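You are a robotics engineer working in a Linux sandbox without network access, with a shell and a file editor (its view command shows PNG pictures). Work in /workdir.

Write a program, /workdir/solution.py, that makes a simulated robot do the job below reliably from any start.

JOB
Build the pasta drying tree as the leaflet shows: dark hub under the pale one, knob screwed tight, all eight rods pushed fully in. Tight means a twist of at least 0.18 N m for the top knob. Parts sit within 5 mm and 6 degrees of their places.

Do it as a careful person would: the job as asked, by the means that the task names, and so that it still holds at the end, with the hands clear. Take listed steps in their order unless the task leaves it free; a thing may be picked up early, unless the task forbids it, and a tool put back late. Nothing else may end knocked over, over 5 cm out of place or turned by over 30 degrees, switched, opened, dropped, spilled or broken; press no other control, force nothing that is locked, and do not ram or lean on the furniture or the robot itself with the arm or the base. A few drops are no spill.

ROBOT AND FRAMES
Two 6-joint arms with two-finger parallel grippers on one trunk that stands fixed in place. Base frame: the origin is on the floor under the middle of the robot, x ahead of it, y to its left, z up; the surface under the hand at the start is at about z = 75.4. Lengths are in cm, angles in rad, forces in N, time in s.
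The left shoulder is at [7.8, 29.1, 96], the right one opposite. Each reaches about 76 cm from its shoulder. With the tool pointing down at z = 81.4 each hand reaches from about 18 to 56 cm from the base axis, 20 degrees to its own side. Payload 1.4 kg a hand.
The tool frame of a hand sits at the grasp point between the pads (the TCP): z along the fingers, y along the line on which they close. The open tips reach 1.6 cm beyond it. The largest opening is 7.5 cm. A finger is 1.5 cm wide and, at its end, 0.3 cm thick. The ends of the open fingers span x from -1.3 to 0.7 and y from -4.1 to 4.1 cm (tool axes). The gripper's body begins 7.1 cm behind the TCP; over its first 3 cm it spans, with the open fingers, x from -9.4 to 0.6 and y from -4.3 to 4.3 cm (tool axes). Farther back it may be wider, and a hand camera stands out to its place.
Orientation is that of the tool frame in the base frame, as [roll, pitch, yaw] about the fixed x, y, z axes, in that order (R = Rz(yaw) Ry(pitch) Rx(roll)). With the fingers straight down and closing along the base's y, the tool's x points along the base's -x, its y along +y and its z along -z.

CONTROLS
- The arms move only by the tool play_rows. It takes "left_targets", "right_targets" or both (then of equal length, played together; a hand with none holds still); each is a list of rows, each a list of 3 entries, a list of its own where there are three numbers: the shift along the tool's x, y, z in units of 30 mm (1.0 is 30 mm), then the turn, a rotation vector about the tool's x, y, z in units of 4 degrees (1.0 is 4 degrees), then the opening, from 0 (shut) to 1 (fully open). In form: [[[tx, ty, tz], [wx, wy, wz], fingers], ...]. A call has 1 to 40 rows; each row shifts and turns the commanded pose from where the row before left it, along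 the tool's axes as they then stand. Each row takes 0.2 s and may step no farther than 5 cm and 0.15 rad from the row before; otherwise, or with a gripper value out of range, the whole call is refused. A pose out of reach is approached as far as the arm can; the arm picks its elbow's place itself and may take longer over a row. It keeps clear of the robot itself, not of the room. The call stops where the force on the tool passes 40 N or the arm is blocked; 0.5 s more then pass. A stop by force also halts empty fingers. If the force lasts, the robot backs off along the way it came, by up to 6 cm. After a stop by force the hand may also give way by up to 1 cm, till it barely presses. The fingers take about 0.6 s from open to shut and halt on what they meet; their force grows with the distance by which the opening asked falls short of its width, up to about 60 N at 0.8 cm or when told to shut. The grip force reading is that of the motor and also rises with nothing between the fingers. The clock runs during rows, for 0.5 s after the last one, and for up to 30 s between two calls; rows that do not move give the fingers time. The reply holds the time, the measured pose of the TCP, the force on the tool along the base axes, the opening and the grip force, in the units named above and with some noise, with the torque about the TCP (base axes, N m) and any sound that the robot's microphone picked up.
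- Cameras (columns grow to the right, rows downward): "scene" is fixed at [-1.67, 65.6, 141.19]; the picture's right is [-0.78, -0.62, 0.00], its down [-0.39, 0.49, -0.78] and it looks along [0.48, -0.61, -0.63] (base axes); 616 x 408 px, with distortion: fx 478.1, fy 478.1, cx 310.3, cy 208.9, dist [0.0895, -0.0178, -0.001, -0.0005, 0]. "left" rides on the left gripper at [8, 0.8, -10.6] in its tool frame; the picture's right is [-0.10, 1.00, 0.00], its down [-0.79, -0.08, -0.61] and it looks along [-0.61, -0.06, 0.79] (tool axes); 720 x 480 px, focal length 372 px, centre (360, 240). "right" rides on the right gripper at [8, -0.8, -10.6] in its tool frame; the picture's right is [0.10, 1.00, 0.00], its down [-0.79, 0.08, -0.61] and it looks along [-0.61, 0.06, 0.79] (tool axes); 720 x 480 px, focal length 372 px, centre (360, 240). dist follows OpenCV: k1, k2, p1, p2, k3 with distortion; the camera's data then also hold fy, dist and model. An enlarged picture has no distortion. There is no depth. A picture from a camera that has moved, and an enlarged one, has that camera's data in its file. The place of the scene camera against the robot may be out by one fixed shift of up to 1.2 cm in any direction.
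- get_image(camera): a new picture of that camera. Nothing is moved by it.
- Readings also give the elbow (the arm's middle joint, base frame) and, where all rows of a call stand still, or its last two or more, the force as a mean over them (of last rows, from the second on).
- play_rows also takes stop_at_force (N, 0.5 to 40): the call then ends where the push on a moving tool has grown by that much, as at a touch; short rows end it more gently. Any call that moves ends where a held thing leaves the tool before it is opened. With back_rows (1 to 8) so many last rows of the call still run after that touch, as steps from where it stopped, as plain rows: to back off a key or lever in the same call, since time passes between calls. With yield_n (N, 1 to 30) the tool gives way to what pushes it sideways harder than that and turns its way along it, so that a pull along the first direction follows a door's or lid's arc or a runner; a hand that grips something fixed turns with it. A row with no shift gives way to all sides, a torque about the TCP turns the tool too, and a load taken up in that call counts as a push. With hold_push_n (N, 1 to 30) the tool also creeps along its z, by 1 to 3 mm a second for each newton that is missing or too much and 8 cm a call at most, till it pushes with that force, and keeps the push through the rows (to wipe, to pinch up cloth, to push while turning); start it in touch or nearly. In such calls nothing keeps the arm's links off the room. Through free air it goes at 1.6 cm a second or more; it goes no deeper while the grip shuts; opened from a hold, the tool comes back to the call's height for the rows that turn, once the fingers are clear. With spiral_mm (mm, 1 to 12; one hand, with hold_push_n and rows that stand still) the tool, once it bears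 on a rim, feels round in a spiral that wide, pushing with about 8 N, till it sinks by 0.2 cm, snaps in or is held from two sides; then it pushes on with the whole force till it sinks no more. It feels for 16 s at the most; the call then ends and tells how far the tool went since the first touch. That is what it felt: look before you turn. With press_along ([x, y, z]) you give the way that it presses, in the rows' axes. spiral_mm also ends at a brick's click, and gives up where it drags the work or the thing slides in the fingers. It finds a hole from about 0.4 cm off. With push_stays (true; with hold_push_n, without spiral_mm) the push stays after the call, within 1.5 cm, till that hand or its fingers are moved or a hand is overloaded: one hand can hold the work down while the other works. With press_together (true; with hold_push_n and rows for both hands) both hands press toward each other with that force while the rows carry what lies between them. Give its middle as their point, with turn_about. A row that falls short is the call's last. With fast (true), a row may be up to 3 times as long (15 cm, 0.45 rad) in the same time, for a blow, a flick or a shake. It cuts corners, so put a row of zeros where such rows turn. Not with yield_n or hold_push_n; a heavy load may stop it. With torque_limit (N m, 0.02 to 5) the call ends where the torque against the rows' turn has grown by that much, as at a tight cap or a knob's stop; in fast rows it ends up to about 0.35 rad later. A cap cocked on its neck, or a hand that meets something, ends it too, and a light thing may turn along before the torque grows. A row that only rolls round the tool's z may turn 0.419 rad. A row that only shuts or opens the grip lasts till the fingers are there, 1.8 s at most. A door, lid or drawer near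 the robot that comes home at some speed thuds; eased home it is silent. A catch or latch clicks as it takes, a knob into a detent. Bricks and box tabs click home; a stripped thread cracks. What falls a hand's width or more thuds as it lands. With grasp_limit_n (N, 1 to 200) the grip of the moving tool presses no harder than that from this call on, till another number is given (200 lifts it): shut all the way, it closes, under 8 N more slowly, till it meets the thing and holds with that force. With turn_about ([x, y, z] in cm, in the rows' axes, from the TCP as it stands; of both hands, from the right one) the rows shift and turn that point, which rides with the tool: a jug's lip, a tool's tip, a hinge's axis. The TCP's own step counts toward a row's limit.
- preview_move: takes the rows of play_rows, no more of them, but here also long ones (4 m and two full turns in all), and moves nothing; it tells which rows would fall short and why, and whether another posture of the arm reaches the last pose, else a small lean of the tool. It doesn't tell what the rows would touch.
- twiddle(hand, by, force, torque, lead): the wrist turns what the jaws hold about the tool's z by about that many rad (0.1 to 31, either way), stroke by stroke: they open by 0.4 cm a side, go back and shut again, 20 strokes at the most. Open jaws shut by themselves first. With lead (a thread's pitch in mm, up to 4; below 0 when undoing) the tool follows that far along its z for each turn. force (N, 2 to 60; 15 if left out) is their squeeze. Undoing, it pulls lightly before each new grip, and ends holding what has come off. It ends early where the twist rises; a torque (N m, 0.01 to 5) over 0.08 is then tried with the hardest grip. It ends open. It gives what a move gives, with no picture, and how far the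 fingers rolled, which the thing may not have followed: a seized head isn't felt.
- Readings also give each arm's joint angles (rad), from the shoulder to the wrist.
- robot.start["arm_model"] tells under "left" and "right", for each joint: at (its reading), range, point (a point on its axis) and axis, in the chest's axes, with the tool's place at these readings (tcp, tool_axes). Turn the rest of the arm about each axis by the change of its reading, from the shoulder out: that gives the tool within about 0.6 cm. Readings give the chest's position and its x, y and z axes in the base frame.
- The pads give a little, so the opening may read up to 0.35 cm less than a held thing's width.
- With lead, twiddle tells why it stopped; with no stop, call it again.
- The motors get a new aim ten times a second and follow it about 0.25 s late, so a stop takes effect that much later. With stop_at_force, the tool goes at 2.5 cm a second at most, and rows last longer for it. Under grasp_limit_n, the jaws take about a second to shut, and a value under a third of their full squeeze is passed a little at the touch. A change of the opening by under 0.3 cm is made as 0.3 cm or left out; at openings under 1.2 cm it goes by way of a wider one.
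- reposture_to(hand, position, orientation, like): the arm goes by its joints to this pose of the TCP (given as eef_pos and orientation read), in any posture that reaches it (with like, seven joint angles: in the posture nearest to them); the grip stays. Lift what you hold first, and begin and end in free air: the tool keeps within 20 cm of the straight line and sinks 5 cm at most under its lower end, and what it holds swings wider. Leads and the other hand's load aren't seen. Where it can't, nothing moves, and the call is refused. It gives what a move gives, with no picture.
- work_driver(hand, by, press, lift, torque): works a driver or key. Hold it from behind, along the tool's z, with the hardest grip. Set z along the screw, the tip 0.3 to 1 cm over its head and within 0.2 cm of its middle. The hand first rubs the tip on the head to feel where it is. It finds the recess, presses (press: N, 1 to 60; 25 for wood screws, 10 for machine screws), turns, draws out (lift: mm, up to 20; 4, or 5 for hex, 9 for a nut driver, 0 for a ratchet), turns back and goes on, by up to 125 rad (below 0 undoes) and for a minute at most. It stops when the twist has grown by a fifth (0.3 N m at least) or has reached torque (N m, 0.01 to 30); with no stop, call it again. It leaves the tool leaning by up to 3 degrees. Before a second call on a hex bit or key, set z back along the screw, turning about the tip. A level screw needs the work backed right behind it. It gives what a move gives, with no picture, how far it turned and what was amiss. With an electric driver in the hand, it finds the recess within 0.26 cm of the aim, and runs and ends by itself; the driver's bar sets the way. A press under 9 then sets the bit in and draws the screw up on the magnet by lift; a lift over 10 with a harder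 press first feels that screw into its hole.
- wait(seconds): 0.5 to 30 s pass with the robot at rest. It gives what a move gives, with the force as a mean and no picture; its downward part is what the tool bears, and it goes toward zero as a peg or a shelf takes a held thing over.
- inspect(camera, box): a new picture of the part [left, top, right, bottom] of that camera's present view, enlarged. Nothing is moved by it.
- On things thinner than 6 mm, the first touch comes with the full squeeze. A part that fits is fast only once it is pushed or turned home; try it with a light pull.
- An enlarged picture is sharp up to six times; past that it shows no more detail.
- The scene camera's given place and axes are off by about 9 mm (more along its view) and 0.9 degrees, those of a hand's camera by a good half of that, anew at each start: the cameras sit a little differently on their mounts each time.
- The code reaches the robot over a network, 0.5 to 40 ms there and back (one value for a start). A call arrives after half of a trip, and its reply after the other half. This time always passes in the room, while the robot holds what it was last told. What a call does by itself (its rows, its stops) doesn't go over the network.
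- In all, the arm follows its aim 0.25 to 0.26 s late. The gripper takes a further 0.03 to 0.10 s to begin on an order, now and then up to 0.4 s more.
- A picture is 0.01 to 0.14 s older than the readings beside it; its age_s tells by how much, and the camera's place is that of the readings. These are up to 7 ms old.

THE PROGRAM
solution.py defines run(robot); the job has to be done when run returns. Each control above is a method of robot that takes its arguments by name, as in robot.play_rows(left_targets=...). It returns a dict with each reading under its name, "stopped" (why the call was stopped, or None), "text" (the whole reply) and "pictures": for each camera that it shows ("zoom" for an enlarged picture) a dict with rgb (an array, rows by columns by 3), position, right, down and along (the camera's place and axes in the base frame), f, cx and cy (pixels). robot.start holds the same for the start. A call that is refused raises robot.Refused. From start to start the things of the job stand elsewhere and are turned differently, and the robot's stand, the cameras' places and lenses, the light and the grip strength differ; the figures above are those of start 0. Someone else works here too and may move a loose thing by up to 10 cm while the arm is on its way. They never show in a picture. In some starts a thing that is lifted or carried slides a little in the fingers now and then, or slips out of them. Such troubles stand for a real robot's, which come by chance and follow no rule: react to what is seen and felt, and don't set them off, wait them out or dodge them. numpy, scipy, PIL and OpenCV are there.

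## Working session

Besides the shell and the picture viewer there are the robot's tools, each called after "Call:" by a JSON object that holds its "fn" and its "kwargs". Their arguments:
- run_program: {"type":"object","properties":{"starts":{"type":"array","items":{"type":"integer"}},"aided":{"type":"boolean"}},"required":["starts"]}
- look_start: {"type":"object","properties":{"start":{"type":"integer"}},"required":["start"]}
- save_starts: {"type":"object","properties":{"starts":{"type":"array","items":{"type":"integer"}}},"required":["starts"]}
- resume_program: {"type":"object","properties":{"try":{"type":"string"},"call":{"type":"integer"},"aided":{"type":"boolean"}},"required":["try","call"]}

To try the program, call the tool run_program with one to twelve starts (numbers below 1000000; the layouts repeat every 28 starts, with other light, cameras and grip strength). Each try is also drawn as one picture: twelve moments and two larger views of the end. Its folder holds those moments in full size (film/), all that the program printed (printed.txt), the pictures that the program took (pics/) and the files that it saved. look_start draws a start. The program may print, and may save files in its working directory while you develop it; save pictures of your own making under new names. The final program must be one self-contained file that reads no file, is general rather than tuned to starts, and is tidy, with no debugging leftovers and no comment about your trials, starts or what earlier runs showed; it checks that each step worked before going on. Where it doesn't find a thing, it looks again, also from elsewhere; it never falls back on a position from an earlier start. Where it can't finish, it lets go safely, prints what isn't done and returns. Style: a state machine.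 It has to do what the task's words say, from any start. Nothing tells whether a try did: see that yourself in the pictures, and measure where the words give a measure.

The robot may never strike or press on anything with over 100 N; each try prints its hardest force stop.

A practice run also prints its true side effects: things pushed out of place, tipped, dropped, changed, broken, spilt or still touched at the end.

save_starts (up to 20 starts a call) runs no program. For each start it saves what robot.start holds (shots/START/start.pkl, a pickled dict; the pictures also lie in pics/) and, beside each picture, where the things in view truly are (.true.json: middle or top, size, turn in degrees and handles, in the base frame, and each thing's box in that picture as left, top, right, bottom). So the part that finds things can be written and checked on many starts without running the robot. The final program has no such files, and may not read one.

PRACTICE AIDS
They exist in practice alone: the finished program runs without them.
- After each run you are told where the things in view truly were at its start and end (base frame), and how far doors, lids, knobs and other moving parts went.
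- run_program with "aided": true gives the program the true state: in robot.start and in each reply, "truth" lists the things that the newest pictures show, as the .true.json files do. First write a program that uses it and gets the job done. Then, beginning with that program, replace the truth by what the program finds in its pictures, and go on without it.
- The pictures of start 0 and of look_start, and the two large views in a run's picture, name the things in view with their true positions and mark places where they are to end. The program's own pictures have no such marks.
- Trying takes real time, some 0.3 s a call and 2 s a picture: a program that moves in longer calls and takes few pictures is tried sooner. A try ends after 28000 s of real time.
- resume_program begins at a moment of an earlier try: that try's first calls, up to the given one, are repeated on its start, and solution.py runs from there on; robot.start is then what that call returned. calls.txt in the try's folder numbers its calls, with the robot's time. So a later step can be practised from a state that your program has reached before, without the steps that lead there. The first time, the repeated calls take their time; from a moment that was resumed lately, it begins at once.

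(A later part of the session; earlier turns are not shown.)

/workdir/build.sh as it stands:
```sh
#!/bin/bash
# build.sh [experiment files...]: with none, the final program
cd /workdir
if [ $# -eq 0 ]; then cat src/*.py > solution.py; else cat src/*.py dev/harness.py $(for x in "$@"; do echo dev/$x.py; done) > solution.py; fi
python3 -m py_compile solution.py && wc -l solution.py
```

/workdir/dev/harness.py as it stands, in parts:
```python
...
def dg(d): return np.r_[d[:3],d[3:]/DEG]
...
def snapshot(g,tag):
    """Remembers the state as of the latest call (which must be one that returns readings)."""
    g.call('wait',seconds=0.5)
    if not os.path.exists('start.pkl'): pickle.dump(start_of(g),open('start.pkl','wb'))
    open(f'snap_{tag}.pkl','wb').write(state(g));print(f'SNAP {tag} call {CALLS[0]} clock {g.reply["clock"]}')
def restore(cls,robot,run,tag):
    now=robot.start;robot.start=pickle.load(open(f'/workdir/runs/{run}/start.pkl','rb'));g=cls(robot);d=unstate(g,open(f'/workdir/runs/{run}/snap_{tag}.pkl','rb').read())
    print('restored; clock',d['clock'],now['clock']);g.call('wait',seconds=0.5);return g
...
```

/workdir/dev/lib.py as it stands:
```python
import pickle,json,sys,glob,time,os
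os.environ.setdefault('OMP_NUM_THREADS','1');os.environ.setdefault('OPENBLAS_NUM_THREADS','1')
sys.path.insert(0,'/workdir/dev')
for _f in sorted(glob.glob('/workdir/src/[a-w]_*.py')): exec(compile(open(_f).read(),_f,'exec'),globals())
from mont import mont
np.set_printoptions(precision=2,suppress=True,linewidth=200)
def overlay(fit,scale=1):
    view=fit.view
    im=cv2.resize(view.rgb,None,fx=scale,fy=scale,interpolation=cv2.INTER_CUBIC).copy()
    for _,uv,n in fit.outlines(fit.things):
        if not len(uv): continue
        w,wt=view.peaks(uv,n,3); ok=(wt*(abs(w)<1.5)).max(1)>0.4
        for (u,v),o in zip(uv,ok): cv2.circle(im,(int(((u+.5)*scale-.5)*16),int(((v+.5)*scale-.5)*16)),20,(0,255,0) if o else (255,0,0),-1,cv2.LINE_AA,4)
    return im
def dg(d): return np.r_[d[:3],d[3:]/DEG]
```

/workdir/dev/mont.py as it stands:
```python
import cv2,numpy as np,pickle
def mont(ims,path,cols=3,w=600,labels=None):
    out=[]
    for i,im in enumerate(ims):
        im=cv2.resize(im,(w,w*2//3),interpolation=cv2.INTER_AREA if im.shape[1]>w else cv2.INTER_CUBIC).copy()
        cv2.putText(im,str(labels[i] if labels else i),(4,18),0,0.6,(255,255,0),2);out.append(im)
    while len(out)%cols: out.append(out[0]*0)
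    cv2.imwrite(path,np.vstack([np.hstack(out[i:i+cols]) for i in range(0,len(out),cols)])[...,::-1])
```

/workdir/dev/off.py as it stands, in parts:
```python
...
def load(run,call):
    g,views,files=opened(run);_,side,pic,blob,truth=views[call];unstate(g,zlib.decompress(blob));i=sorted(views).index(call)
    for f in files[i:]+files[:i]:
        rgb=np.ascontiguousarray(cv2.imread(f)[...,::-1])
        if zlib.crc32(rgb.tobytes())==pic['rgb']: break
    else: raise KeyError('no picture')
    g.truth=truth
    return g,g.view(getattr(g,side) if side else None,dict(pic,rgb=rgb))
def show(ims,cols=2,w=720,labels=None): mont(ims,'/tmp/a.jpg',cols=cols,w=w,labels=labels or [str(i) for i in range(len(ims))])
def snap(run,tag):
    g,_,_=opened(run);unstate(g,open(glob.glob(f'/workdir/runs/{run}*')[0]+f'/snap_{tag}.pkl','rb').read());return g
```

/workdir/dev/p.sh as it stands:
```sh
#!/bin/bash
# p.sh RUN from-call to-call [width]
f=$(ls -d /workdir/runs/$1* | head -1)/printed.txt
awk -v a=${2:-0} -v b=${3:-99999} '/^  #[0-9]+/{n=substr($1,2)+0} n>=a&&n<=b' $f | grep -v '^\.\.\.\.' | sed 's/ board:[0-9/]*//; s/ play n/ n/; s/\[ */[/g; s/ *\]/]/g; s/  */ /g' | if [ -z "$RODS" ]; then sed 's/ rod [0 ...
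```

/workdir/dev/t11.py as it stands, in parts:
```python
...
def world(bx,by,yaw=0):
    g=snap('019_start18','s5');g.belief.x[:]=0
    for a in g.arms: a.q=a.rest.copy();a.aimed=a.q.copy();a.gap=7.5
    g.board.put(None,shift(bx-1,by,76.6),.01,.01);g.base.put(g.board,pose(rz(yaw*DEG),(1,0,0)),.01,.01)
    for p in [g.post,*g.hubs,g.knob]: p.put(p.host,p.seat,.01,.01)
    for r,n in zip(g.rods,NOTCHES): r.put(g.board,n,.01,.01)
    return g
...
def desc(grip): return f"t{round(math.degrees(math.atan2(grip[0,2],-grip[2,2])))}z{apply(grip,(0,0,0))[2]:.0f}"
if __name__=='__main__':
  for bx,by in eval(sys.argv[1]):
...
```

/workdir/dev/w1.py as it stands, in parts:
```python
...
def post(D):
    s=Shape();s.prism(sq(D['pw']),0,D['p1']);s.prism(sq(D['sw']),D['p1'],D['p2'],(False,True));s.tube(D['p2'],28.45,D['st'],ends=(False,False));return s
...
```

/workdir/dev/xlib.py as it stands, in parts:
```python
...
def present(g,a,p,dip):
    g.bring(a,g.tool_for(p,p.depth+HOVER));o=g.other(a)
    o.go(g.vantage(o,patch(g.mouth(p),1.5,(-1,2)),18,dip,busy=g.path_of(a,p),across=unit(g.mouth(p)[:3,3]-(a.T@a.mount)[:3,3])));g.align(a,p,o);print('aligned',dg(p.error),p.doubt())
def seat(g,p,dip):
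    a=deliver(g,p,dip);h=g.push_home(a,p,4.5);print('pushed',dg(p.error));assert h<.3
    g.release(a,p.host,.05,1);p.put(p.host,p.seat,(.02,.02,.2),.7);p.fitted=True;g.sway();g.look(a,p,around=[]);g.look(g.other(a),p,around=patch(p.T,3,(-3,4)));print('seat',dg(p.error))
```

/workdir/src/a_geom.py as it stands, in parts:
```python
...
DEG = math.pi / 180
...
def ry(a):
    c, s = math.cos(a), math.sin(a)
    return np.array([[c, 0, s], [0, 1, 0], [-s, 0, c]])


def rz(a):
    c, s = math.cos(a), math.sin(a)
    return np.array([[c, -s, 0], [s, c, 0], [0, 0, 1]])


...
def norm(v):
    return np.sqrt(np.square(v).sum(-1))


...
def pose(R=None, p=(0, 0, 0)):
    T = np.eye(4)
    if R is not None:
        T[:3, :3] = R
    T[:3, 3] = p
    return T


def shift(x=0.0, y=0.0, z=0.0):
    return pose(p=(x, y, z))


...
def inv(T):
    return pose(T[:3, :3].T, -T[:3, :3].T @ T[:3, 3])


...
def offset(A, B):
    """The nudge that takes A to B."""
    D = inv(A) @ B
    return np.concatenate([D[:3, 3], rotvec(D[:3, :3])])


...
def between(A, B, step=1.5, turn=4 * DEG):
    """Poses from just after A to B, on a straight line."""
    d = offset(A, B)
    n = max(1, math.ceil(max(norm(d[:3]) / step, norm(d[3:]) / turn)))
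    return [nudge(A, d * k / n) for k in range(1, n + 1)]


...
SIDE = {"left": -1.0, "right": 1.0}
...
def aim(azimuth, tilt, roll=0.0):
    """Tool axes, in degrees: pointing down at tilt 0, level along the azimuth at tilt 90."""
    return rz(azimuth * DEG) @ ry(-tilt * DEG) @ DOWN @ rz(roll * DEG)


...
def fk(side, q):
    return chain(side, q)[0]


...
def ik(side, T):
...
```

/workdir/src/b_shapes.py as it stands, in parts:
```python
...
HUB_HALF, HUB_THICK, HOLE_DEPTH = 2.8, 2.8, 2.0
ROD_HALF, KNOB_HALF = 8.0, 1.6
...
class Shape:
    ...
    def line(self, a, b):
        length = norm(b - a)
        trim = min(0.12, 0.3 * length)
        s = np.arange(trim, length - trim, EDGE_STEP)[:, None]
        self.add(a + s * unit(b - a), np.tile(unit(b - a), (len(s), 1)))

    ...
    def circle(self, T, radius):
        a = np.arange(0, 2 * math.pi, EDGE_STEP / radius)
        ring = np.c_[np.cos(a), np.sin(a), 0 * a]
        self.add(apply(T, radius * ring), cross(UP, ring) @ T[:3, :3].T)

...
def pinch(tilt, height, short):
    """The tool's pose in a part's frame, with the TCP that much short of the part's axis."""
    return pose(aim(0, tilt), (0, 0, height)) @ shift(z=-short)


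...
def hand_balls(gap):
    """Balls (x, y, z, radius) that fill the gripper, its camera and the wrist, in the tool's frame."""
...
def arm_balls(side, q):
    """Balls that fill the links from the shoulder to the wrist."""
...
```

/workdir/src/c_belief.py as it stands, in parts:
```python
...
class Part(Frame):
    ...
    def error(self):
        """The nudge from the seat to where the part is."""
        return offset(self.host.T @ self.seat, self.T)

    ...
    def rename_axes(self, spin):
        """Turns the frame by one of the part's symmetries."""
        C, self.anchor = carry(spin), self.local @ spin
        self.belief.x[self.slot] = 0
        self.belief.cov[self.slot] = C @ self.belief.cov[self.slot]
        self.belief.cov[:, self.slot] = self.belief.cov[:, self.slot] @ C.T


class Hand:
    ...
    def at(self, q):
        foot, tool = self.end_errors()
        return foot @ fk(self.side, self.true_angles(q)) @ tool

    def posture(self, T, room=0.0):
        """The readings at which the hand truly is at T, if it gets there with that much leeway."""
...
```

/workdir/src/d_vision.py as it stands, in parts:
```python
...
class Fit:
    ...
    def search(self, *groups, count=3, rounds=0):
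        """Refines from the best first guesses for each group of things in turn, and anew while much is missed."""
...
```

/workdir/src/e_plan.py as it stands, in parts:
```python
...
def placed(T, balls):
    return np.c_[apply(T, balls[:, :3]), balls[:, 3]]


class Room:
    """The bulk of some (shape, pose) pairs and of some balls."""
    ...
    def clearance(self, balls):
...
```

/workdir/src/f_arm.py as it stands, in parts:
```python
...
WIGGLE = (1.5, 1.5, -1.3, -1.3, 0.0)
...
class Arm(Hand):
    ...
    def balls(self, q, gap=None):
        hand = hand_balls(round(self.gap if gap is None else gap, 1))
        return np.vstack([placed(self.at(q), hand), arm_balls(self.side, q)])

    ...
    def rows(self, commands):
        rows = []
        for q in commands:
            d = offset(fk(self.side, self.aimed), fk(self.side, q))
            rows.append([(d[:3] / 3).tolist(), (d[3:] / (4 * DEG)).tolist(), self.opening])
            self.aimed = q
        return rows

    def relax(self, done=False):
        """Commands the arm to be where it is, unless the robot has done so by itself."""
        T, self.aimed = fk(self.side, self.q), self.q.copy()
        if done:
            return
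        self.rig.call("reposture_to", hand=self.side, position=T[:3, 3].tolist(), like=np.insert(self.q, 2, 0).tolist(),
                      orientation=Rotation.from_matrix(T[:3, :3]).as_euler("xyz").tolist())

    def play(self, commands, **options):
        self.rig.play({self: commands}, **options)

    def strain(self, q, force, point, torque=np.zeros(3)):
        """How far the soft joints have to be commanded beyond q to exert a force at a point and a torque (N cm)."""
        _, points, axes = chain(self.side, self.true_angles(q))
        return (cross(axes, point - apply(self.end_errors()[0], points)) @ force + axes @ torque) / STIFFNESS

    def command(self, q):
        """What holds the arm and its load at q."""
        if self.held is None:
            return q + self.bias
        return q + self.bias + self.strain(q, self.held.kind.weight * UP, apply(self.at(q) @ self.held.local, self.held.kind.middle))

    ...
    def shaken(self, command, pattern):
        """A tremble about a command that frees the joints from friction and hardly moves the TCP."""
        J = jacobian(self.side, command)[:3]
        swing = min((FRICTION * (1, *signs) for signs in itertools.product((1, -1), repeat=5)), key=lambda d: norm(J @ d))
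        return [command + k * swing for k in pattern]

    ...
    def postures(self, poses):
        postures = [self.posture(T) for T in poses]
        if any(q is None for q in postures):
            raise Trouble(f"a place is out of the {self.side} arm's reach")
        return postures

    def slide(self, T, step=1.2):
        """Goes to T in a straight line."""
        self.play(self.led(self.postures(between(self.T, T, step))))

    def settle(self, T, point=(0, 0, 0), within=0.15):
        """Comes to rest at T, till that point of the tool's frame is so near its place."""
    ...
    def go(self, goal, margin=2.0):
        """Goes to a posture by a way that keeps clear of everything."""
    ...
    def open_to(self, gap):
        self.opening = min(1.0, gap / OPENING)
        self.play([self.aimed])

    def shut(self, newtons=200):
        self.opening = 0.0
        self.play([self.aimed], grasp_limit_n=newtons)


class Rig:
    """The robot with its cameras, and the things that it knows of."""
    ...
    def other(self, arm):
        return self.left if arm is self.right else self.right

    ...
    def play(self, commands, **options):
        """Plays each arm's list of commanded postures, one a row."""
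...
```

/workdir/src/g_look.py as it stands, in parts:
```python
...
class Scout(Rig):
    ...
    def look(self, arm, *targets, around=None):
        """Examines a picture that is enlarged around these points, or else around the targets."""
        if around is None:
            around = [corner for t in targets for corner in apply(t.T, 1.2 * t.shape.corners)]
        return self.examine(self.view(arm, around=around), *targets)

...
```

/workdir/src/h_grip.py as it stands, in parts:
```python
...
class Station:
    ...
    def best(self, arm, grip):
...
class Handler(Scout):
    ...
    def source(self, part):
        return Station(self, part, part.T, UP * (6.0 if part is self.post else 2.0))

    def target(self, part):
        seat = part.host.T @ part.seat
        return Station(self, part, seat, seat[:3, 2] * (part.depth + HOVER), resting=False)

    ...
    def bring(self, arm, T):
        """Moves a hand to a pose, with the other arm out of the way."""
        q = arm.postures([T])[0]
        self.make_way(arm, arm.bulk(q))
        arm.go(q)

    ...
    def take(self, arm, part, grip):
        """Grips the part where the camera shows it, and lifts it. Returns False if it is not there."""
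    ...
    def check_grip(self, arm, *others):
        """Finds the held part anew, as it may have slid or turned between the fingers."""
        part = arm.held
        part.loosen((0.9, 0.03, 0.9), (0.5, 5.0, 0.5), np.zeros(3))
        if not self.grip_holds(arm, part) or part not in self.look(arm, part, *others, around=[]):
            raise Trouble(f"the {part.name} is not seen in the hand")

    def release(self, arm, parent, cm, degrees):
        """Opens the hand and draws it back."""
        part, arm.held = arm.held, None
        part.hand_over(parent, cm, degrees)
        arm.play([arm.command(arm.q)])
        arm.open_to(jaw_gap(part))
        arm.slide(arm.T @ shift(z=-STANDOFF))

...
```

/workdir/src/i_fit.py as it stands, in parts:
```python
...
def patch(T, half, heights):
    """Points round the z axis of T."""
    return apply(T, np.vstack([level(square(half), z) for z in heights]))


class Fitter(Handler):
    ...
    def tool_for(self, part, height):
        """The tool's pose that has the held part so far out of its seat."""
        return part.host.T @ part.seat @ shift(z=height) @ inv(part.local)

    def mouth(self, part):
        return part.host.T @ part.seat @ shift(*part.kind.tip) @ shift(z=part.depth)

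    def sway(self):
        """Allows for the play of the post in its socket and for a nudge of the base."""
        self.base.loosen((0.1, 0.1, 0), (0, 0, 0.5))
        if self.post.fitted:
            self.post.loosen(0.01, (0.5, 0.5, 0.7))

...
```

```bash
cd /workdir && cat > dev/xr.py <<'E'
def hole(k): return pose(rz(k*90*DEG))@pose(ry(90*DEG),(HUB_HALF-HOLE_DEPTH+ROD_HALF,0,0))
def assign(g,rod,hub,deg):
    k=max(range(4),key=lambda k:(hub.T@hole(k))[:3,2]@rz(deg*DEG)[:,0]);rod.assign(hub,hole(k),HOLE_DEPTH)
def truth_rod(g,rod):
    T=g.robot.all;hub=[t for t in T if rod.host.name in t['name']];r=[t for t in T if 'rod' in t['name'] and t['centre'][2]>90]
    return ' '.join(f"{t['name'][:4]}{t['centre']}y{t['yaw']}t{t['tilt']}" for t in r+hub+[t for t in T if 'base' in t['name']])
def take_rod(g,a,rod,grip):
    src=g.source(rod);c,spin=src.best(a,grip);print('src',c);assert g.take(a,rod,spin@grip);g.check_grip(a)
    c,spin=g.target(rod).best(a,inv(rod.local));print('tgt',c);rod.rename_axes(inv(spin))
E
cat > dev/x7.py <<'E'
def experiment(robot):
    g=restore(Fitter,robot,'019_start18','s5');k=g.knob;L,R=g.arms;k.fitted=True
    R.slide(R.postures and g.post.T@k.seat@pose(rz(90*DEG))@pinch(70,0.2,3.6));R.go(R.rest)
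    rod=g.rods[0];assign(g,rod,g.hubs[0],90)
    grip=pinch(42,3.5,.4);take_rod(g,L,rod,grip);print('held',dg(offset(np.eye(4),rod.local)),L.T[:3,2])
    present(g,L,rod,60);print(truth_rod(g,rod));snapshot(g,'aligned')
    axis=(rod.host.T@rod.seat)[:3,2]
    for i,F in enumerate((0,0,0,0,1,2,3,4)):
        q,=L.postures([g.tool_for(rod,max(rod.error[2]-.5,-1))]);L.play(L.shaken(L.command(q)+L.strain(q,-F*axis,rod.tip),WIGGLE));print('  F',F,dg(rod.error),truth_rod(g,rod))
    q,=L.postures([g.tool_for(rod,rod.error[2])]);L.play(L.shaken(L.command(q),WIGGLE));print('  F0',dg(rod.error),truth_rod(g,rod))
    g.look(R,rod,rod.host,around=patch(g.mouth(rod),2.5,(-4,4)));print(dg(rod.error));snapshot(g,'light')
    hold=g.post.T@k.seat@pose(rz(75*DEG))@pinch(70,0.2,.6);R.open_to(5.1);g.bring(R,hold@shift(z=-3));g.sway();g.look(R,g.hubs[1],around=[])
    hold=g.post.T@k.seat@pose(rz(75*DEG))@pinch(70,0.2,.6);R.settle(hold,within=.2);R.shut();g.sway();g.look(R,g.hubs[1],around=[]);g.look(L,rod,rod.host,around=[]);print(truth_rod(g,rod));snapshot(g,'held')
    qh=R.q.copy();F0=0
    for F in (2,4,6,8,10,12,14,16,18,20,23,26):
        q,=L.postures([g.tool_for(rod,rod.error[2]-.2)]);fs=np.linspace(F0,F,4)[1:].tolist()+[F]*2;F0=F
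        g.play({L:[L.command(q)+L.strain(q,-f*axis,rod.tip) for f in fs],R:[R.command(qh)+R.strain(qh,.85*f*axis,k.T[:3,3]) for f in fs]})
        print('  F',F,dg(rod.error),dg(offset(R.at(qh),R.T)),truth_rod(g,rod))
        if norm(offset(R.at(qh),R.T)[:3])>2: break
    fs=np.linspace(F,0,20)
    g.play({L:[L.command(q)+L.strain(q,-f*axis,rod.tip) for f in fs],R:[R.command(qh)+R.strain(qh,.85*f*axis,k.T[:3,3]) for f in fs]});print('  F0',dg(rod.error),truth_rod(g,rod))
    R.open_to(5.1);g.release(L,rod.host,.1,1);g.look(L,rod,rod.host,around=[]);print(dg(rod.error),truth_rod(g,rod));snapshot(g,'done')
E
sed -i 's/R.slide(R.postures and /R.slide(/' dev/x7.py; ./build.sh xlib xk xr x7
cat > dev/t12.py <<'E'
from off import *
exec(open('xr.py').read())
g=snap('019_start18','s5');L,R=g.arms;k=g.knob;print(R.T[:3,2],dg(offset(np.eye(4),g.post.T)))
R.postures(between(R.T,g.post.T@k.seat@pose(rz(90*DEG))@pinch(70,0.2,3.6)));R.q=R.rest
rod=g.rods[0];assign(g,rod,g.hubs[0],90)
for grip in (pinch(42,3.5,.4),pinch(138,3.5,.4),pinch(50,3.5,.4),pinch(42,6.5,.4),pinch(42,-3.5,.4)):
    c,spin=g.target(rod).best(L,grip);print(g.source(rod).best(L,grip)[0],c,spin is not None and (g.target(rod).T@spin@grip)[:3,2:].T)
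print(R.posture(g.post.T@k.seat@pose(rz(75*DEG))@pinch(70,0.2,3.6)))
E
cd dev; python3 t12.py
```

```text
1851 solution.py
[-0.22  0.91 -0.35] [42.22  3.71 77.92 -0.22  0.18  0.16]
inf 0.26520630245697946 [[  0.18  -0.74  -0.65]
 [ 42.09  16.39 101.05]]
0.5697501735896183 0.25451546392335483 [[  0.18  -0.74  -0.65]
 [ 42.17   9.39 101.06]]
inf 0.28153555894499355 [[  0.2   -0.64  -0.74]
 [ 42.08  16.35 101.09]]
inf 0.29747129967561775 [[  0.34  -0.74  -0.58]
 [ 41.99  19.39 101.02]]
inf 0.3698305891610304 [[  0.65  -0.74  -0.17]
 [ 41.98   9.39 100.87]]
[ 0.47  0.12  1.73  0.23  0.82 -0.37]
```

```bash
cd /workdir && sed -i 's/grip=pinch(42,3.5,.4)/grip=pinch(138,-3.5,.4)/' dev/x7.py && sed -i 's/for grip in (pinch(42,3.5,.4),/for grip in (pinch(138,-3.5,.4),pinch(138,-6.5,.4),pinch(130,-3.5,.4),/' dev/t12.py && ./build.sh xlib xk xr x7 && cd dev && python3 t12.py | head -7
```

```text
1851 solution.py
[-0.22  0.91 -0.35] [42.22  3.71 77.92 -0.22  0.18  0.16]
inf 0.2572137052532921 [[  0.18  -0.74  -0.65]
 [ 42.09  16.39 101.05]]
inf 0.2765060423636042 [[  0.34  -0.74  -0.58]
 [ 41.99  19.39 101.02]]
0.829060747501553 0.21192366582780697 [[  0.55  -0.64  -0.54]
 [ 41.94  16.35 101.01]]
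```

```bash
cd /workdir && sed -i 's/grip=pinch(138,-3.5,.4)/grip=pinch(130,-3.5,.4)/' dev/x7.py && ./build.sh xlib xk xr x7
```

```text
1851 solution.py
```

Call:
{"fn": "resume_program", "kwargs": {"try": "019_start18", "call": 350, "aided": true}}

```text
start 18: the program ran to its end; ended at 733 s after 6 calls; force stops 0; side effects: none; picture: runs/020_start18/film.png
truly, at the start (base frame, cm): square post middle [52.0, -29.0, 90.8], turned -90.0 degrees; dark hub middle [52.0, 26.0, 78.0], turned -90.0 degrees; drying rod middle [36.0, 24.5, 78.1], turned 0.0 degrees; drying rod middle [36.0, 28.7, 78.1], turned 0.0 degrees; drying rod middle [36.0, 32.9, 78.1], turned 0.0 degrees; drying rod middle [36.0, 37.1, 78.1], turned 0.0 degrees; pale hub middle [52.0, 35.5, 78.0], turned -90.0 degrees; drying rod middle [36.0, -18.5, 78.1], turned 0.0 degrees; drying rod middle [36.0, -22.7, 78.1], turned 0.0 degrees; drying rod middle [36.0, -26.9, 78.1], turned 0.0 degrees; drying rod middle [36.0, -31.1, 78.1], turned 0.0 degrees; top knob middle [49.4, -22.2, 78.2], turned -14.0 degrees; marble base middle [43.0, 3.0, 78.9], turned -90.0 degrees; blue work board middle [42.0, 3.0, 77.5], turned -90.0 degrees
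truly, at the end (base frame, cm): square post middle [43.0, 3.0, 92.0], turned -90.0 degrees; dark hub middle [43.0, 3.0, 100.7], turned -90.0 degrees; drying rod middle [36.0, 24.5, 78.1], turned 0.0 degrees; drying rod middle [36.0, 28.7, 78.1], turned 0.0 degrees; drying rod middle [36.0, 32.9, 78.1], turned 0.0 degrees; drying rod middle [36.0, 37.1, 78.1], turned 0.0 degrees; pale hub middle [43.0, 3.0, 103.5], turned -135.0 degrees; drying rod middle [36.0, -18.5, 78.1], turned 0.0 degrees; drying rod middle [36.0, -22.7, 78.1], turned 0.0 degrees; drying rod middle [36.0, -26.9, 78.1], turned 0.0 degrees; drying rod middle [36.0, -31.1, 78.1], turned 0.0 degrees; top knob middle [43.0, 3.0, 106.5], turned 54.0 degrees; marble base middle [43.0, 3.0, 78.9], turned -90.0 degrees; blue work board middle [42.0, 3.0, 77.5], turned -90.0 degrees
why}")
<run_path>.Trouble: a move was cut short: a place was out of reach
.........................................................................................................................................................................................................................................................................................................................................................................................................................................................................................................................................................................................................................................................................................................................................................................................................................................................................................................................................................................................................................................................................................................................................................................................................................................................................................................................................................................................................................................................................................................................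.......................................................................................................................................................................................................................................................................................................................................................................................................................................................................................................................................................................................................................................................................................................................................................................................................................................................................................................................................................................
wall 364 cpu 1 calls 356
```

```bash
cd /workdir && dev/p.sh 020_start18 0 9999 420
```

```text
restored; clock 722.4 722.4
 #351 t723.7 L wait n0 p[25.84 31.64 100.68] lag[0.03 0.18 -0.28 0.14 0.02 0.04] F[-0.1 0.8 0.] M[0.05 0.02 0.01] g7.45 0 {'seconds': 0.5} 
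 #351 t723.7 R wait n0 p[42.34 3.19 107.09] lag[-0.42 0.34 -0.4 0.35 -0.45 -0.03] F[-5.7 -0.2 -1.6] M[-0.06 -0.02 -0.01] g5.12 0 {'seconds': 0.5} 
 #352 t725.0 R n4 p[42.25 0.45 108.16] lag[-0.5 -0.47 0.46 -0.23 0.11 0.32] F[4.8 1.9 2.5] M[0.01 0.02 0.03] g5.12 0 
 #353 t728.9 R n17 p[26.51 -30.18 101.43] lag[-0.72 -0.01 -0.04 0.56 0.14 -0.02] F[2.1 1. 2.7] M[0.03 -0.06 0.04] g5.12 0 
src 0.8290597119300923
 #354 t730.1 L n1 p[25.84 31.62 100.68] lag[0.06 0.18 -0.28 0.14 0.08 0.05] F[-0.5 -0.4 -0.5] M[0.02 0. 0.01] g2.9 0 
 #355 t732.4 L n11 p[29.25 25.7 83.47] lag[3.07 0.94 5.63 -8.01 2.09 2.96] F[4.1 0.3 2.6] M[0.03 0.17 -0.1] g2.9 0 left hand out of reach, approached as far as the arm can: row 9 (row 9: the arm would meet the robot's body; short by 0.4 cm and 0.0 rad)
 #356 t733.1 L repo n0 p[29.1 25.75 83.34] lag[-0.04 0.01 -0.25 -0. -0.07 0.03] F[0.7 0.6 -2.1] M[-0.04 -0.06 0.] g2.9 0 
Traceback (most recent call last):
 File "solution.py", line 1773, in run
 try: experiment(Tap(robot))
 ~~~~~~~~~~^^^^^^^^^^^^
 File "solution.py", line 1834, in experiment
 grip=pinch(130,-3.5,.4);take_rod(g,L,rod,grip);print('held',dg(offset(np.eye(4),rod.local)),L.T[:3,2])
 ~~~~~~~~^^^^^^^^^^^^^^
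 File "solution.py", line 1828, in take_rod
 src=g.source(rod);c,spin=src.best(a,grip);print('src',c);assert g.take(a,rod,spin@grip);g.check_grip(a)
 ~~~~~~^^^^^^^^^^^^^^^^^
 File "solution.py", line 1594, in take
 self.bring(arm, part.T @ grip @ shift(z=-STANDOFF))
 ~~~~~~~~~~^^^^^^^^^^^^^^^^^^^^^^^^^^^^^^^^^^^^^^^^^
 File "solution.py", line 1586, in bring
 arm.go(q)
 ~~~~~~^^^
 File "solution.py", line 1145, in go
 self.play(self.led(self.paced(corners)))
 ~~~~~~~~~^^^^^^^^^^^^^^^^^^^^^^^^^^^^^^^
 File "solution.py", line 1077, in play
 self.rig.play({self: commands}, **options)
 ~~~~~~~~~~~~~^^^^^^^^^^^^^^^^^^^^^^^^^^^^^
 File "solution.py", line 1199, in play
 raise Trouble(f"a move was cut short: {why}")
<run_path>.Trouble: a move was cut short: a place was out of reach
wall 364 cpu 1 calls 356
```

```bash
cd /workdir && cat > dev/x8.py <<'E'
def experiment(robot):
    g=Rig(robot);rng=np.random.default_rng(int(abs(robot.start['pictures']['scene']['position'][0])*1000));out=[]
    for a in g.arms: a.relax()
    for a in g.arms: a.go(a.rest)
    t0=time.time()
    while len(out)<500 and time.time()-t0<300:
        a=g.arms[len(out)%2];q=rng.uniform((-.7,-1,1.3,-1.4,.4,-1.9),(1.6,1.3,3.0,1.4,2.7,1.9));B=np.vstack([placed(fk(a.side,q),hand_balls(7.5)),arm_balls(a.side,q)[10:]])
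        near=(B[:,0]-B[:,3]).min();T=fk(a.side,q)
        if not 2<near<19 or (B[:,2]-B[:,3]).min()<76 or T[0,3]<12 or T[2,3]>115: continue
        if Room([],g.other(a).balls(g.other(a).q)).clearance(B)<3: continue
        ends=[a.aimed+(q-a.aimed)*t for t in (.2,.4,.6,.8,1)];keep=a.aimed;rows=a.rows(ends);a.aimed=keep
        try: r=robot.preview_move(**{a.side+'_targets':rows})['text']
        except robot.Refused as e: r='REFUSED '+str(e)
        out.append((a.side,keep,q,r))
        if len(out)<12: print(a.side,q,near,r[:500])
    pickle.dump(out,open('probe.pkl','wb'));print(len(out),time.time()-t0)
E
./build.sh x8
```

```text
1792 solution.py
```

Call:
{"fn": "run_program", "kwargs": {"starts": [0,18], "aided": true}}

```text
start 0: the program ran to its end; ended at 18 s after 504 calls; force stops 0; side effects: none; picture: runs/021_start0/film.png
truly, at the start (base frame, cm): square post middle [57.0, -24.0, 90.8], turned -90.0 degrees; dark hub middle [57.0, 31.0, 78.0], turned -90.0 degrees; drying rod middle [41.0, 29.5, 78.1], turned 0.0 degrees; drying rod middle [41.0, 33.7, 78.1], turned 0.0 degrees; drying rod middle [41.0, 37.9, 78.1], turned 0.0 degrees; drying rod middle [41.0, 42.1, 78.1], turned 0.0 degrees; pale hub middle [57.0, 40.5, 78.0], turned -90.0 degrees; drying rod middle [41.0, -13.5, 78.1], turned 0.0 degrees; drying rod middle [41.0, -17.7, 78.1], turned 0.0 degrees; drying rod middle [41.0, -21.9, 78.1], turned 0.0 degrees; drying rod middle [41.0, -26.1, 78.1], turned 0.0 degrees; top knob middle [49.5, -9.5, 78.2], turned -70.0 degrees; marble base middle [48.0, 8.0, 78.9], turned -90.0 degrees; blue work board middle [47.0, 8.0, 77.5], turned -90.0 degrees
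truly, at the end (base frame, cm): square post middle [57.0, -24.0, 90.8], turned -90.0 degrees; dark hub middle [57.0, 31.0, 78.0], turned -90.0 degrees; drying rod middle [41.0, 29.5, 78.1], turned 0.0 degrees; drying rod middle [41.0, 33.7, 78.1], turned 0.0 degrees; drying rod middle [41.0, 37.9, 78.1], turned 0.0 degrees; drying rod middle [41.0, 42.1, 78.1], turned 0.0 degrees; pale hub middle [57.0, 40.5, 78.0], turned -90.0 degrees; drying rod middle [41.0, -13.5, 78.1], turned 0.0 degrees; drying rod middle [41.0, -17.7, 78.1], turned 0.0 degrees; drying rod middle [41.0, -21.9, 78.1], turned 0.0 degrees; drying rod middle [41.0, -26.1, 78.1], turned 0.0 degrees; top knob middle [49.5, -9.5, 78.2], turned -70.0 degrees; marble base middle [48.0, 8.0, 78.9], turned -90.0 degrees; blue work board middle [47.0, 8.0, 77.5], turned -90.0 degrees
2  1.81 -1.8 ] 7.800125378739112 every row is in reach
500 39.623206615448
......................................................................................................................................................................................................................................................................................................................................................................................................................................................................................................................................................................................................................................................................................................................................................................................................................................................................................................................................................................................................................................................................................................................................................................................................................................................................................................................................................................................................................................................................................................................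..........................................................................................................................................................................................................................................................................................................................................................................................................................................................................................................................................................................................................................................................................................................................................................................................................................................................................................................................................................................
wall 45 cpu 2 calls 504

start 18: the program ran to its end; ended at 14 s after 504 calls; force stops 0; side effects: none; picture: runs/021_start18/film.png
truly, at the start (base frame, cm): square post middle [52.0, -29.0, 90.8], turned -90.0 degrees; dark hub middle [52.0, 26.0, 78.0], turned -90.0 degrees; drying rod middle [36.0, 24.5, 78.1], turned 0.0 degrees; drying rod middle [36.0, 28.7, 78.1], turned 0.0 degrees; drying rod middle [36.0, 32.9, 78.1], turned 0.0 degrees; drying rod middle [36.0, 37.1, 78.1], turned 0.0 degrees; pale hub middle [52.0, 35.5, 78.0], turned -90.0 degrees; drying rod middle [36.0, -18.5, 78.1], turned 0.0 degrees; drying rod middle [36.0, -22.7, 78.1], turned 0.0 degrees; drying rod middle [36.0, -26.9, 78.1], turned 0.0 degrees; drying rod middle [36.0, -31.1, 78.1], turned 0.0 degrees; top knob middle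 [49.4, -22.2, 78.2], turned -14.0 degrees; marble base middle [43.0, 3.0, 78.9], turned -90.0 degrees; blue work board middle [42.0, 3.0, 77.5], turned -90.0 degrees
truly, at the end (base frame, cm): square post middle [52.0, -29.0, 90.8], turned -90.0 degrees; dark hub middle [52.0, 26.0, 78.0], turned -90.0 degrees; drying rod middle [36.0, 24.5, 78.1], turned 0.0 degrees; drying rod middle [36.0, 28.7, 78.1], turned 0.0 degrees; drying rod middle [36.0, 32.9, 78.1], turned 0.0 degrees; drying rod middle [36.0, 37.1, 78.1], turned 0.0 degrees; pale hub middle [52.0, 35.5, 78.0], turned -90.0 degrees; drying rod middle [36.0, -18.5, 78.1], turned 0.0 degrees; drying rod middle [36.0, -22.7, 78.1], turned 0.0 degrees; drying rod middle [36.0, -26.9, 78.1], turned 0.0 degrees; drying rod middle [36.0, -31.1, 78.1], turned 0.0 degrees; top knob middle [49.4, -22.2, 78.2], turned -14.0 degrees; marble base middle [43.0, 3.0, 78.9], turned -90.0 degrees; blue work board middle [42.0, 3.0, 77.5], turned -90.0 degrees
d; no clear posture reaches the last pose from here)
500 35.73421502113342
..............................................................................................................................................................................................................................................................................................................................................................................................................................................................................................................................................................................................................................................................................................................................................................................................................................................................................................................................................................................................................................................................................................................................................................................................................................................................................................................................................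..................................................................................................................................................................................................................................................................................................................................................................................................................................................................................................................................................................................................................................................................................................................................................................................................................................................................................................................................................................................................................................................................................................................................................
wall 42 cpu 2 calls 504
```

```bash
cd /workdir && cat > dev/t13.py <<'E'
from lib import *
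import pickle,re,collections
np.set_printoptions(precision=2,suppress=True,linewidth=200)
D=sum([pickle.load(open(f'/workdir/runs/021_start{s}/probe.pkl','rb')) for s in (0,18)],[])
c=collections.Counter(re.sub(r'[-0-9.]+','#',d[3])[:260] for d in D)
for k,v in c.most_common(14): print(v,k)
for d in D[:40]:
    if 'body' in d[3]: print(d[0],d[2],d[3])
E
cd dev && python3 t13.py
```

```text
806 every row is in reach
30 right hand would fall short: row # (row #: the arm would meet the robot's body; short by # cm and # rad; no clear posture reaches the last pose from here; it does with the tool turned by [#, #, #] rad about the base axes)
26 left hand would fall short: row # (row #: the arm would meet the robot's body; short by # cm and # rad; no clear posture reaches the last pose from here; it does with the tool turned by [#, #, #] rad about the base axes)
23 right hand would fall short: row #, # (row #: the arm would meet the robot's body; short by # cm and # rad; no clear posture reaches the last pose from here)
23 right hand would fall short: row # (row #: the arm would meet the robot's body; short by # cm and # rad; no clear posture reaches the last pose from here)
22 left hand would fall short: row #, # (row #: the arm would meet the robot's body; short by # cm and # rad; no clear posture reaches the last pose from here)
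21 left hand would fall short: row # (row #: the arm would meet the robot's body; short by # cm and # rad; no clear posture reaches the last pose from here)
12 right hand would fall short: row #, #, # (row #: the arm would meet the robot's body; short by # cm and # rad; no clear posture reaches the last pose from here)
10 right hand would fall short: row #, # (row #: the arm would meet the robot's body; short by # cm and # rad; no clear posture reaches the last pose from here; it does with the tool turned by [#, #, #] rad about the base axes)
8 left hand would fall short: row #, # (row #: the arm would meet the robot's body; short by # cm and # rad; no clear posture reaches the last pose from here; it does with the tool turned by [#, #, #] rad about the base axes)
6 left hand would fall short: row #, #, # (row #: the arm would meet the robot's body; short by # cm and # rad; no clear posture reaches the last pose from here)
4 right hand would fall short: row #, #, # (row #: the arm would meet the robot's body; short by # cm and # rad; no clear posture reaches the last pose from here; it does with the tool turned by [#, #, #] rad about the base axes)
4 left hand would fall short: row #, #, # (row #: the arm would meet the robot's body; short by # cm and # rad; no clear posture reaches the last pose from here; it does with the tool turned by [#, #, #] rad about the base axes)
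3 left hand would fall short: row #, #, #, # (row #: the arm would meet the robot's body; short by # cm and # rad; no clear posture reaches the last pose from here)
left [ 0.78  0.03  2.89 -0.36  1.19  1.78] left hand would fall short: row 5 (row 5: the arm would meet the robot's body; short by 4.8 cm and 0.209 rad; no clear posture reaches the last pose from here)
right [ 0.96 -0.88  2.78  1.22  1.99 -1.1 ] right hand would fall short: row 3, 4, 5 (row 3: the arm would meet the robot's body; short by 0.9 cm and 0.122 rad; no clear posture reaches the last pose from here)
right [ 0.04 -0.07  2.87  0.07  2.34 -0.17] right hand would fall short: row 5 (row 5: the arm would meet the robot's body; short by 1.1 cm and 0.035 rad; no clear posture reaches the last pose from here; it does with the tool turned by [-0.175, 0.105, -0.157] rad about the base axes)
right [1.49 0.61 1.78 1.33 2.6  1.75] right hand would fall short: row 5 (row 5: the arm would meet the robot's body; short by 2.1 cm and 0.087 rad; no clear posture reaches the last pose from here; it does with the tool turned by [0.035, 0.227, -0.105] rad about the base axes)
right [-0.28 -0.48  2.75  0.63  2.6   0.91] right hand would fall short: row 3, 4, 5 (row 3: the arm would meet the robot's body; short by 0.4 cm and 0.035 rad; another posture of the arm reaches the last pose)
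left [-0.41 -0.57  2.76  0.78  2.14  1.64] left hand would fall short: row 5 (row 5: the arm would meet the robot's body; short by 3.5 cm and 0.332 rad; no clear posture reaches the last pose from here)
left [-0.44  0.68  2.64  0.95  0.53  0.11] left hand would fall short: row 3, 4, 5 (row 3: the arm would meet the robot's body; short by 1.3 cm and 0.105 rad; no clear posture reaches the last pose from here)
left [ 1.42  0.94  1.39  1.22  1.99 -1.8 ] left hand would fall short: row 5 (row 5: the arm would meet the robot's body; short by 6.5 cm and 0.349 rad; no clear posture reaches the last pose from here)
right [0.38 0.2  2.62 0.26 2.54 0.9 ] right hand would fall short: row 5 (row 5: the arm would meet the robot's body; short by 1.8 cm and 0.122 rad; no clear posture reaches the last pose from here; it does with the tool turned by [-0.175, 0.052, -0.175] rad about the base axes)
```

```bash
cd /workdir && cat > dev/t13.py <<'E'
from lib import *
import pickle,re,collections
from scipy.optimize import differential_evolution
np.set_printoptions(precision=2,suppress=True,linewidth=200)
D=sum([pickle.load(open(f'/workdir/runs/021_start{s}/probe.pkl','rb')) for s in (0,18)],[])
S=[]
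for side,q0,q,r in D:
    m=re.search(r'\(row (\d): the arm would meet the robot.s body; short by ([0-9.]+)',r)
    if not m and 'every' not in r: continue
    n=int(m[1]) if m else 6
    for i in range(3,min(n,5)+1):
        qq=q0+(q-q0)*i/5;B=np.vstack([placed(fk(side,qq),hand_balls(7.5)),arm_balls(side,qq)[-2:]]);B[:,1]*=-SIDE[side]
        S.append((B,i==n,float(m[2]) if i==n else 0,qq,side))
B=np.array([s[0] for s in S]);bad=np.array([s[1] for s in S]);print(len(S),bad.sum(),B.shape)
if __name__=='__main__':
    ims=[]
    for z0,z1 in ((76,84),(84,90),(90,96),(96,102),(102,110),(110,125)):
        im=np.full((700,500,3),255,np.uint8)
        for grp,col in ((B[bad],(0,0,255)),(B[~bad],(160,200,160))):
            for x,y,z,r in grp.reshape(-1,4):
                if z0<z<z1 and x<30: cv2.circle(im,(int((x+15)*10),int((60-y)*10)),int(r*10),col,-1)
        for x in range(-10,31,10): cv2.line(im,((x+15)*10,0),((x+15)*10,700),(0,0,0),1)
        for y in range(0,61,10): cv2.line(im,(0,(60-y)*10),(500,(60-y)*10),(0,0,0),1)
        cv2.putText(im,f'z{z0}-{z1}',(5,20),0,.7,(0,0,0),2);ims.append(im)
    cv2.imwrite('/tmp/a.jpg',np.vstack([np.hstack(ims[:3]),np.hstack(ims[3:])]))
E
cd dev && python3 t13.py
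```

```text
2874 191 (2874, 80, 4)
```

View /tmp/a.jpg

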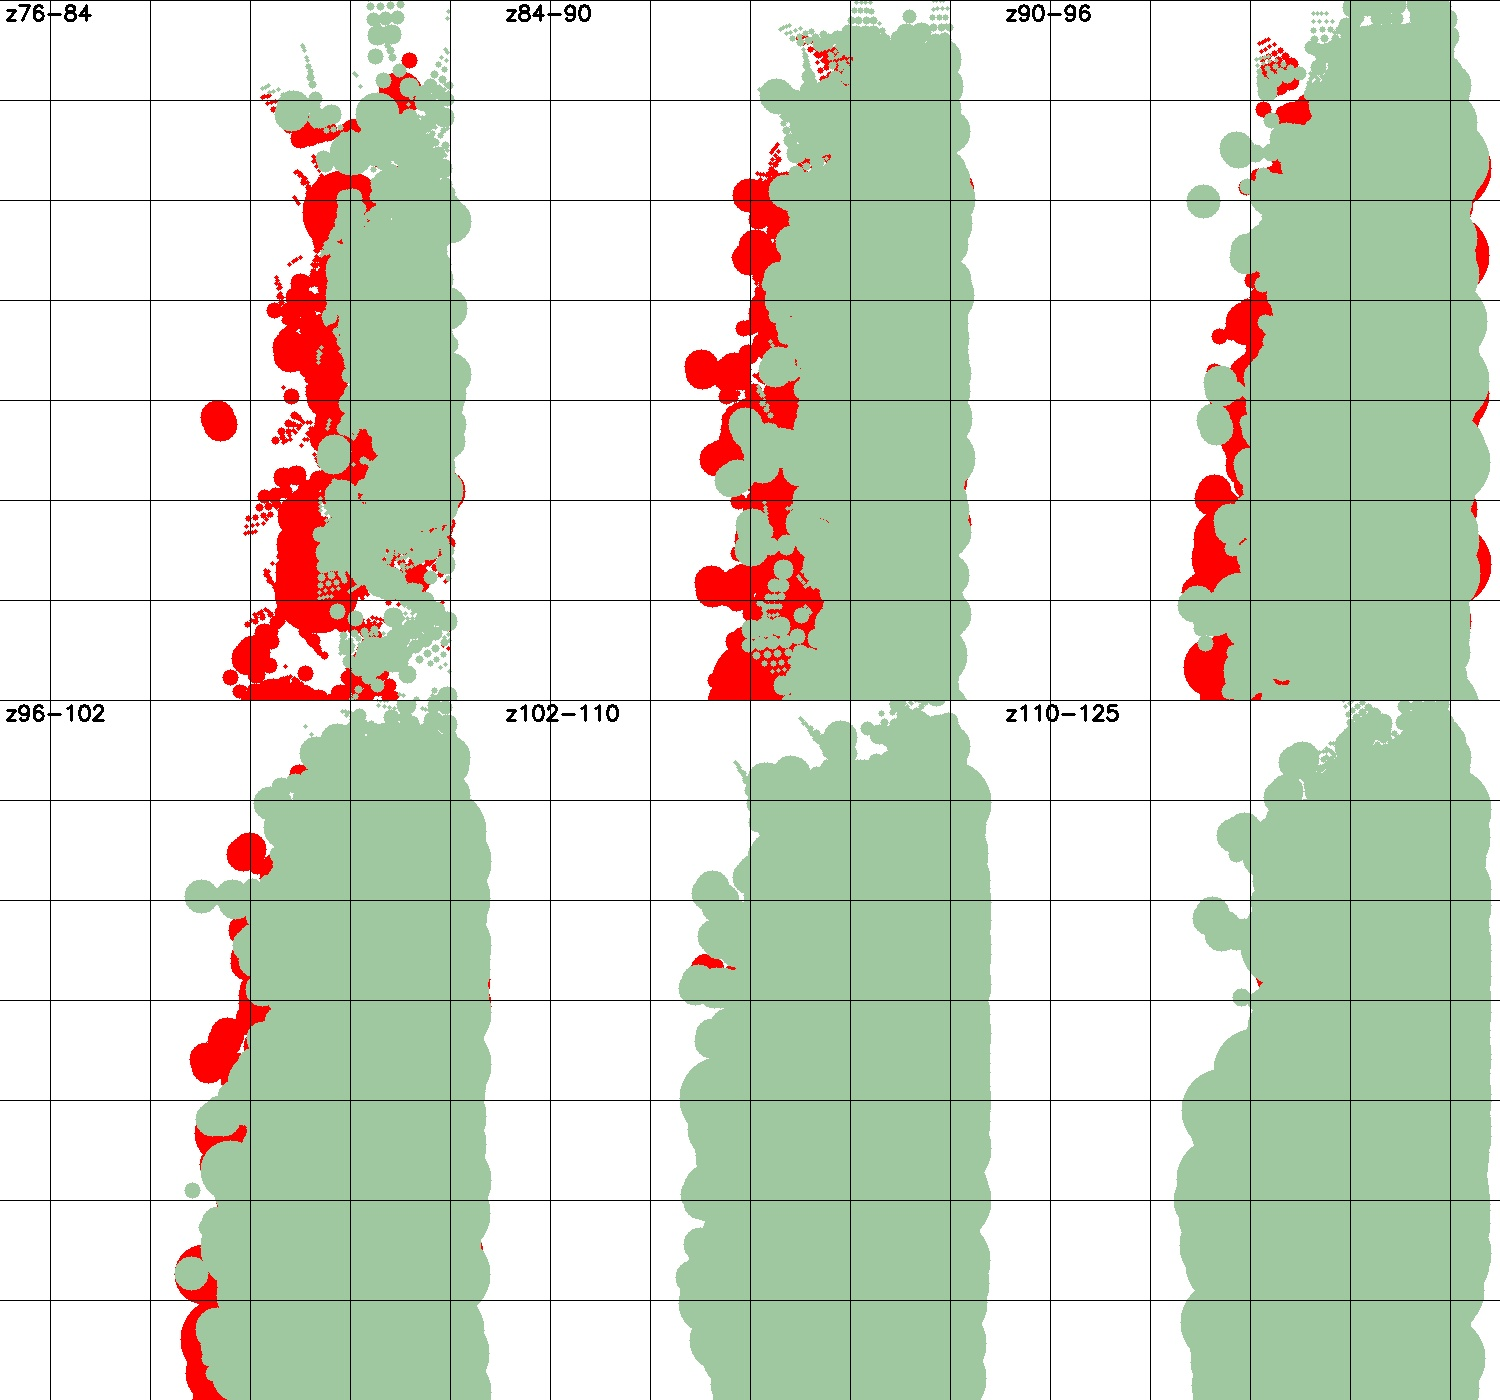

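```bash
cd /workdir && cat > dev/t14.py <<'E'
from t13 import *
def clear(p,B):
    out=np.inf
    for a,b,c in np.reshape(p,(-1,3)):
        d=np.stack([B[...,0]-a,np.abs(B[...,1])-b,B[...,2]-c],-1)
        out=np.minimum(out,(norm(np.maximum(d,0))+np.minimum(d.max(-1),0)-B[...,3]).min(1))
    return out
sel=(B[...,0]-B[...,3]).min(1)<22;Bs,bs=B[sel][:,list(range(0,48,3))+list(range(48,80))],bad[sel]
def loss(p): c=clear(p,Bs);return (np.log1p(np.exp(3*c[bs])).clip(0,10)*3).sum()+np.log1p(np.exp(-3*c[~bs])).clip(0,6).sum()
from scipy.optimize import minimize
for p0 in ([17,44,86,11,36,96],[17,44,86,9,20,110]):
    r=minimize(loss,p0,method='Powell');c=clear(r.x,B);print(r.x,r.fun,'missed',(c[bad]>0).sum(),np.sort(c[bad])[-12:],'false',(c[~bad]<0).sum(),np.sort(c[~bad])[:12])
for i in np.argsort(-np.where(bad,c,-99))[:8]: print(c[i],S[i][2:],B[i][np.argmin(B[i][:,0]-B[i][:,3])])
q=ik('left',pose(aim(0,50),(29.25,25.7,83.47)));print(q)
E
cd dev && time python3 t14.py
```

```text
2874 191 (2874, 80, 4)
[16.8  44.34 85.95 10.81 34.05 98.45] 606.8965022536945 missed 21 [0.57 0.6  0.85 1.03 1.06 1.11 1.29 1.33 1.36 2.02 2.18 2.68] false 110 [-7.59 -6.89 -5.43 -4.86 -4.65 -4.44 -4.35 -4.33 -3.64 -3.5  -3.47 -3.36]
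[ 16.8   43.87  87.3  -31.17  20.   110.  ] 1134.263273400493 missed 44 [4.69 5.05 5.6  5.75 5.85 5.88 6.62 6.66 7.24 7.41 7.61 9.04] false 81 [-1.79 -1.63 -1.62 -1.5  -1.48 -1.48 -1.46 -1.46 -1.44 -1.34 -1.28 -1.28]
9.039389515424391 (1.2, array([-0.31, -0.74,  2.49,  0.83,  1.25,  0.03]), 'right') [11.12 29.88 99.57  1.7 ]
7.613019860157226 (1.2, array([ 0.46, -0.7 ,  2.52,  0.92,  2.29,  0.63]), 'right') [11.   25.33 96.83  1.7 ]
7.409110700566357 (3.2, array([-0.57, -0.69,  2.58,  0.6 ,  2.  ,  0.08]), 'left') [11.65 35.45 96.68  1.7 ]
7.2430660827117945 (0.4, array([ 0.33, -0.51,  2.51,  0.66,  1.46, -0.09]), 'right') [13.87 27.51 97.01  1.7 ]
6.664087516884806 (1.1, array([ 0.67, -0.39,  2.49,  0.82,  2.28,  0.21]), 'right') [11.95 26.62 97.43  1.7 ]
6.616839784478116 (3.0, array([ 0.32, -0.54,  2.57,  0.72,  1.81,  0.4 ]), 'right') [11.62 24.72 95.97  1.7 ]
5.875522587117913 (3.6, array([ 0.23, -0.6 ,  2.57,  0.81,  1.95,  0.07]), 'left') [10.51 29.68 97.33  1.7 ]
5.845521124492318 (0.8, array([-0.35, -0.5 ,  2.36,  1.2 ,  1.03, -0.32]), 'left') [  9.02  31.6  103.2    1.7 ]
[ 0.31 -0.48  3.03 -0.26  1.81  0.2 ]
real	0m6.367s
user	0m6.306s
sys	0m0.042s
```

```bash
cd /workdir && python3 - <<'E'
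s=open('dev/t14.py').read()
a=s.index('def clear');b=s.index('sel=')
s=s[:a]+'''def clear(p,B):
    sd=lambda d:(norm(np.maximum(d,0))+np.minimum(d.max(-1),0)-B[...,3]).min(1)
    one=sd(np.stack([B[...,0]-p[0],np.abs(B[...,1])-p[1],B[...,2]-p[2]],-1))
    two=sd(np.stack([np.hypot(B[...,0]-6,np.abs(B[...,1])-30)-p[3],B[...,2]-p[4]],-1))
    three=sd(np.stack([B[...,0]-p[5],np.abs(B[...,1])-p[6],B[...,2]-p[7]],-1))
    return np.minimum(np.minimum(one,two),three)
'''+s[b:].replace("([17,44,86,11,36,96],[17,44,86,9,20,110])","([16.8,44,86,7.5,100,5,30,96],)")
open('dev/t14.py','w').write(s)
E
cd dev && time python3 t14.py
```

```text
2874 191 (2874, 80, 4)
[  16.68   44.02   86.12    5.97  100.94 -306.87   30.     96.  ] 215.8830631294087 missed 10 [-0.11 -0.04  0.05  0.19  0.19  0.26  0.37  0.53  0.59  0.74  0.77  1.03] false 57 [-2.28 -2.09 -1.63 -1.35 -1.32 -1.21 -1.05 -1.04 -0.99 -0.86 -0.83 -0.82]
1.0313142245452414 (0.4, array([-0.19, -0.47,  2.48,  0.82,  2.18,  0.53]), 'right') [14.69 29.55 96.49  1.7 ]
0.7686484505543183 (0.5, array([-0.06, -0.08,  2.5 ,  0.73,  1.02,  0.12]), 'right') [13.8  26.79 96.73  1.7 ]
0.7393983650303151 (2.0, array([-0.11, -0.28,  2.56,  0.64,  1.42,  0.27]), 'right') [13.84 26.96 95.33  1.7 ]
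0.5905006604273864 (0.4, array([ 0.33, -0.51,  2.51,  0.66,  1.46, -0.09]), 'right') [13.87 27.51 97.01  1.7 ]
0.5308977786611202 (1.1, array([1.3 , 0.29, 2.27, 1.35, 1.83, 0.02]), 'left') [ 6.43 17.88 93.58  0.8 ]
0.3740235191606047 (1.8, array([ 0.59, -0.81,  2.45,  1.25,  2.15,  0.08]), 'left') [  5.5   32.29 103.01   1.7 ]
0.2639727978953445 (0.5, array([-0.  ,  0.09,  2.36,  1.08,  0.98, -0.08]), 'left') [ 13.98  28.34 100.52   1.7 ]
0.1940874245300137 (0.8, array([-0.35, -0.5 ,  2.36,  1.2 ,  1.03, -0.32]), 'left') [  9.02  31.6  103.2    1.7 ]
[ 0.31 -0.48  3.03 -0.26  1.81  0.2 ]
real	0m5.103s
user	0m5.008s
sys	0m0.080s
```

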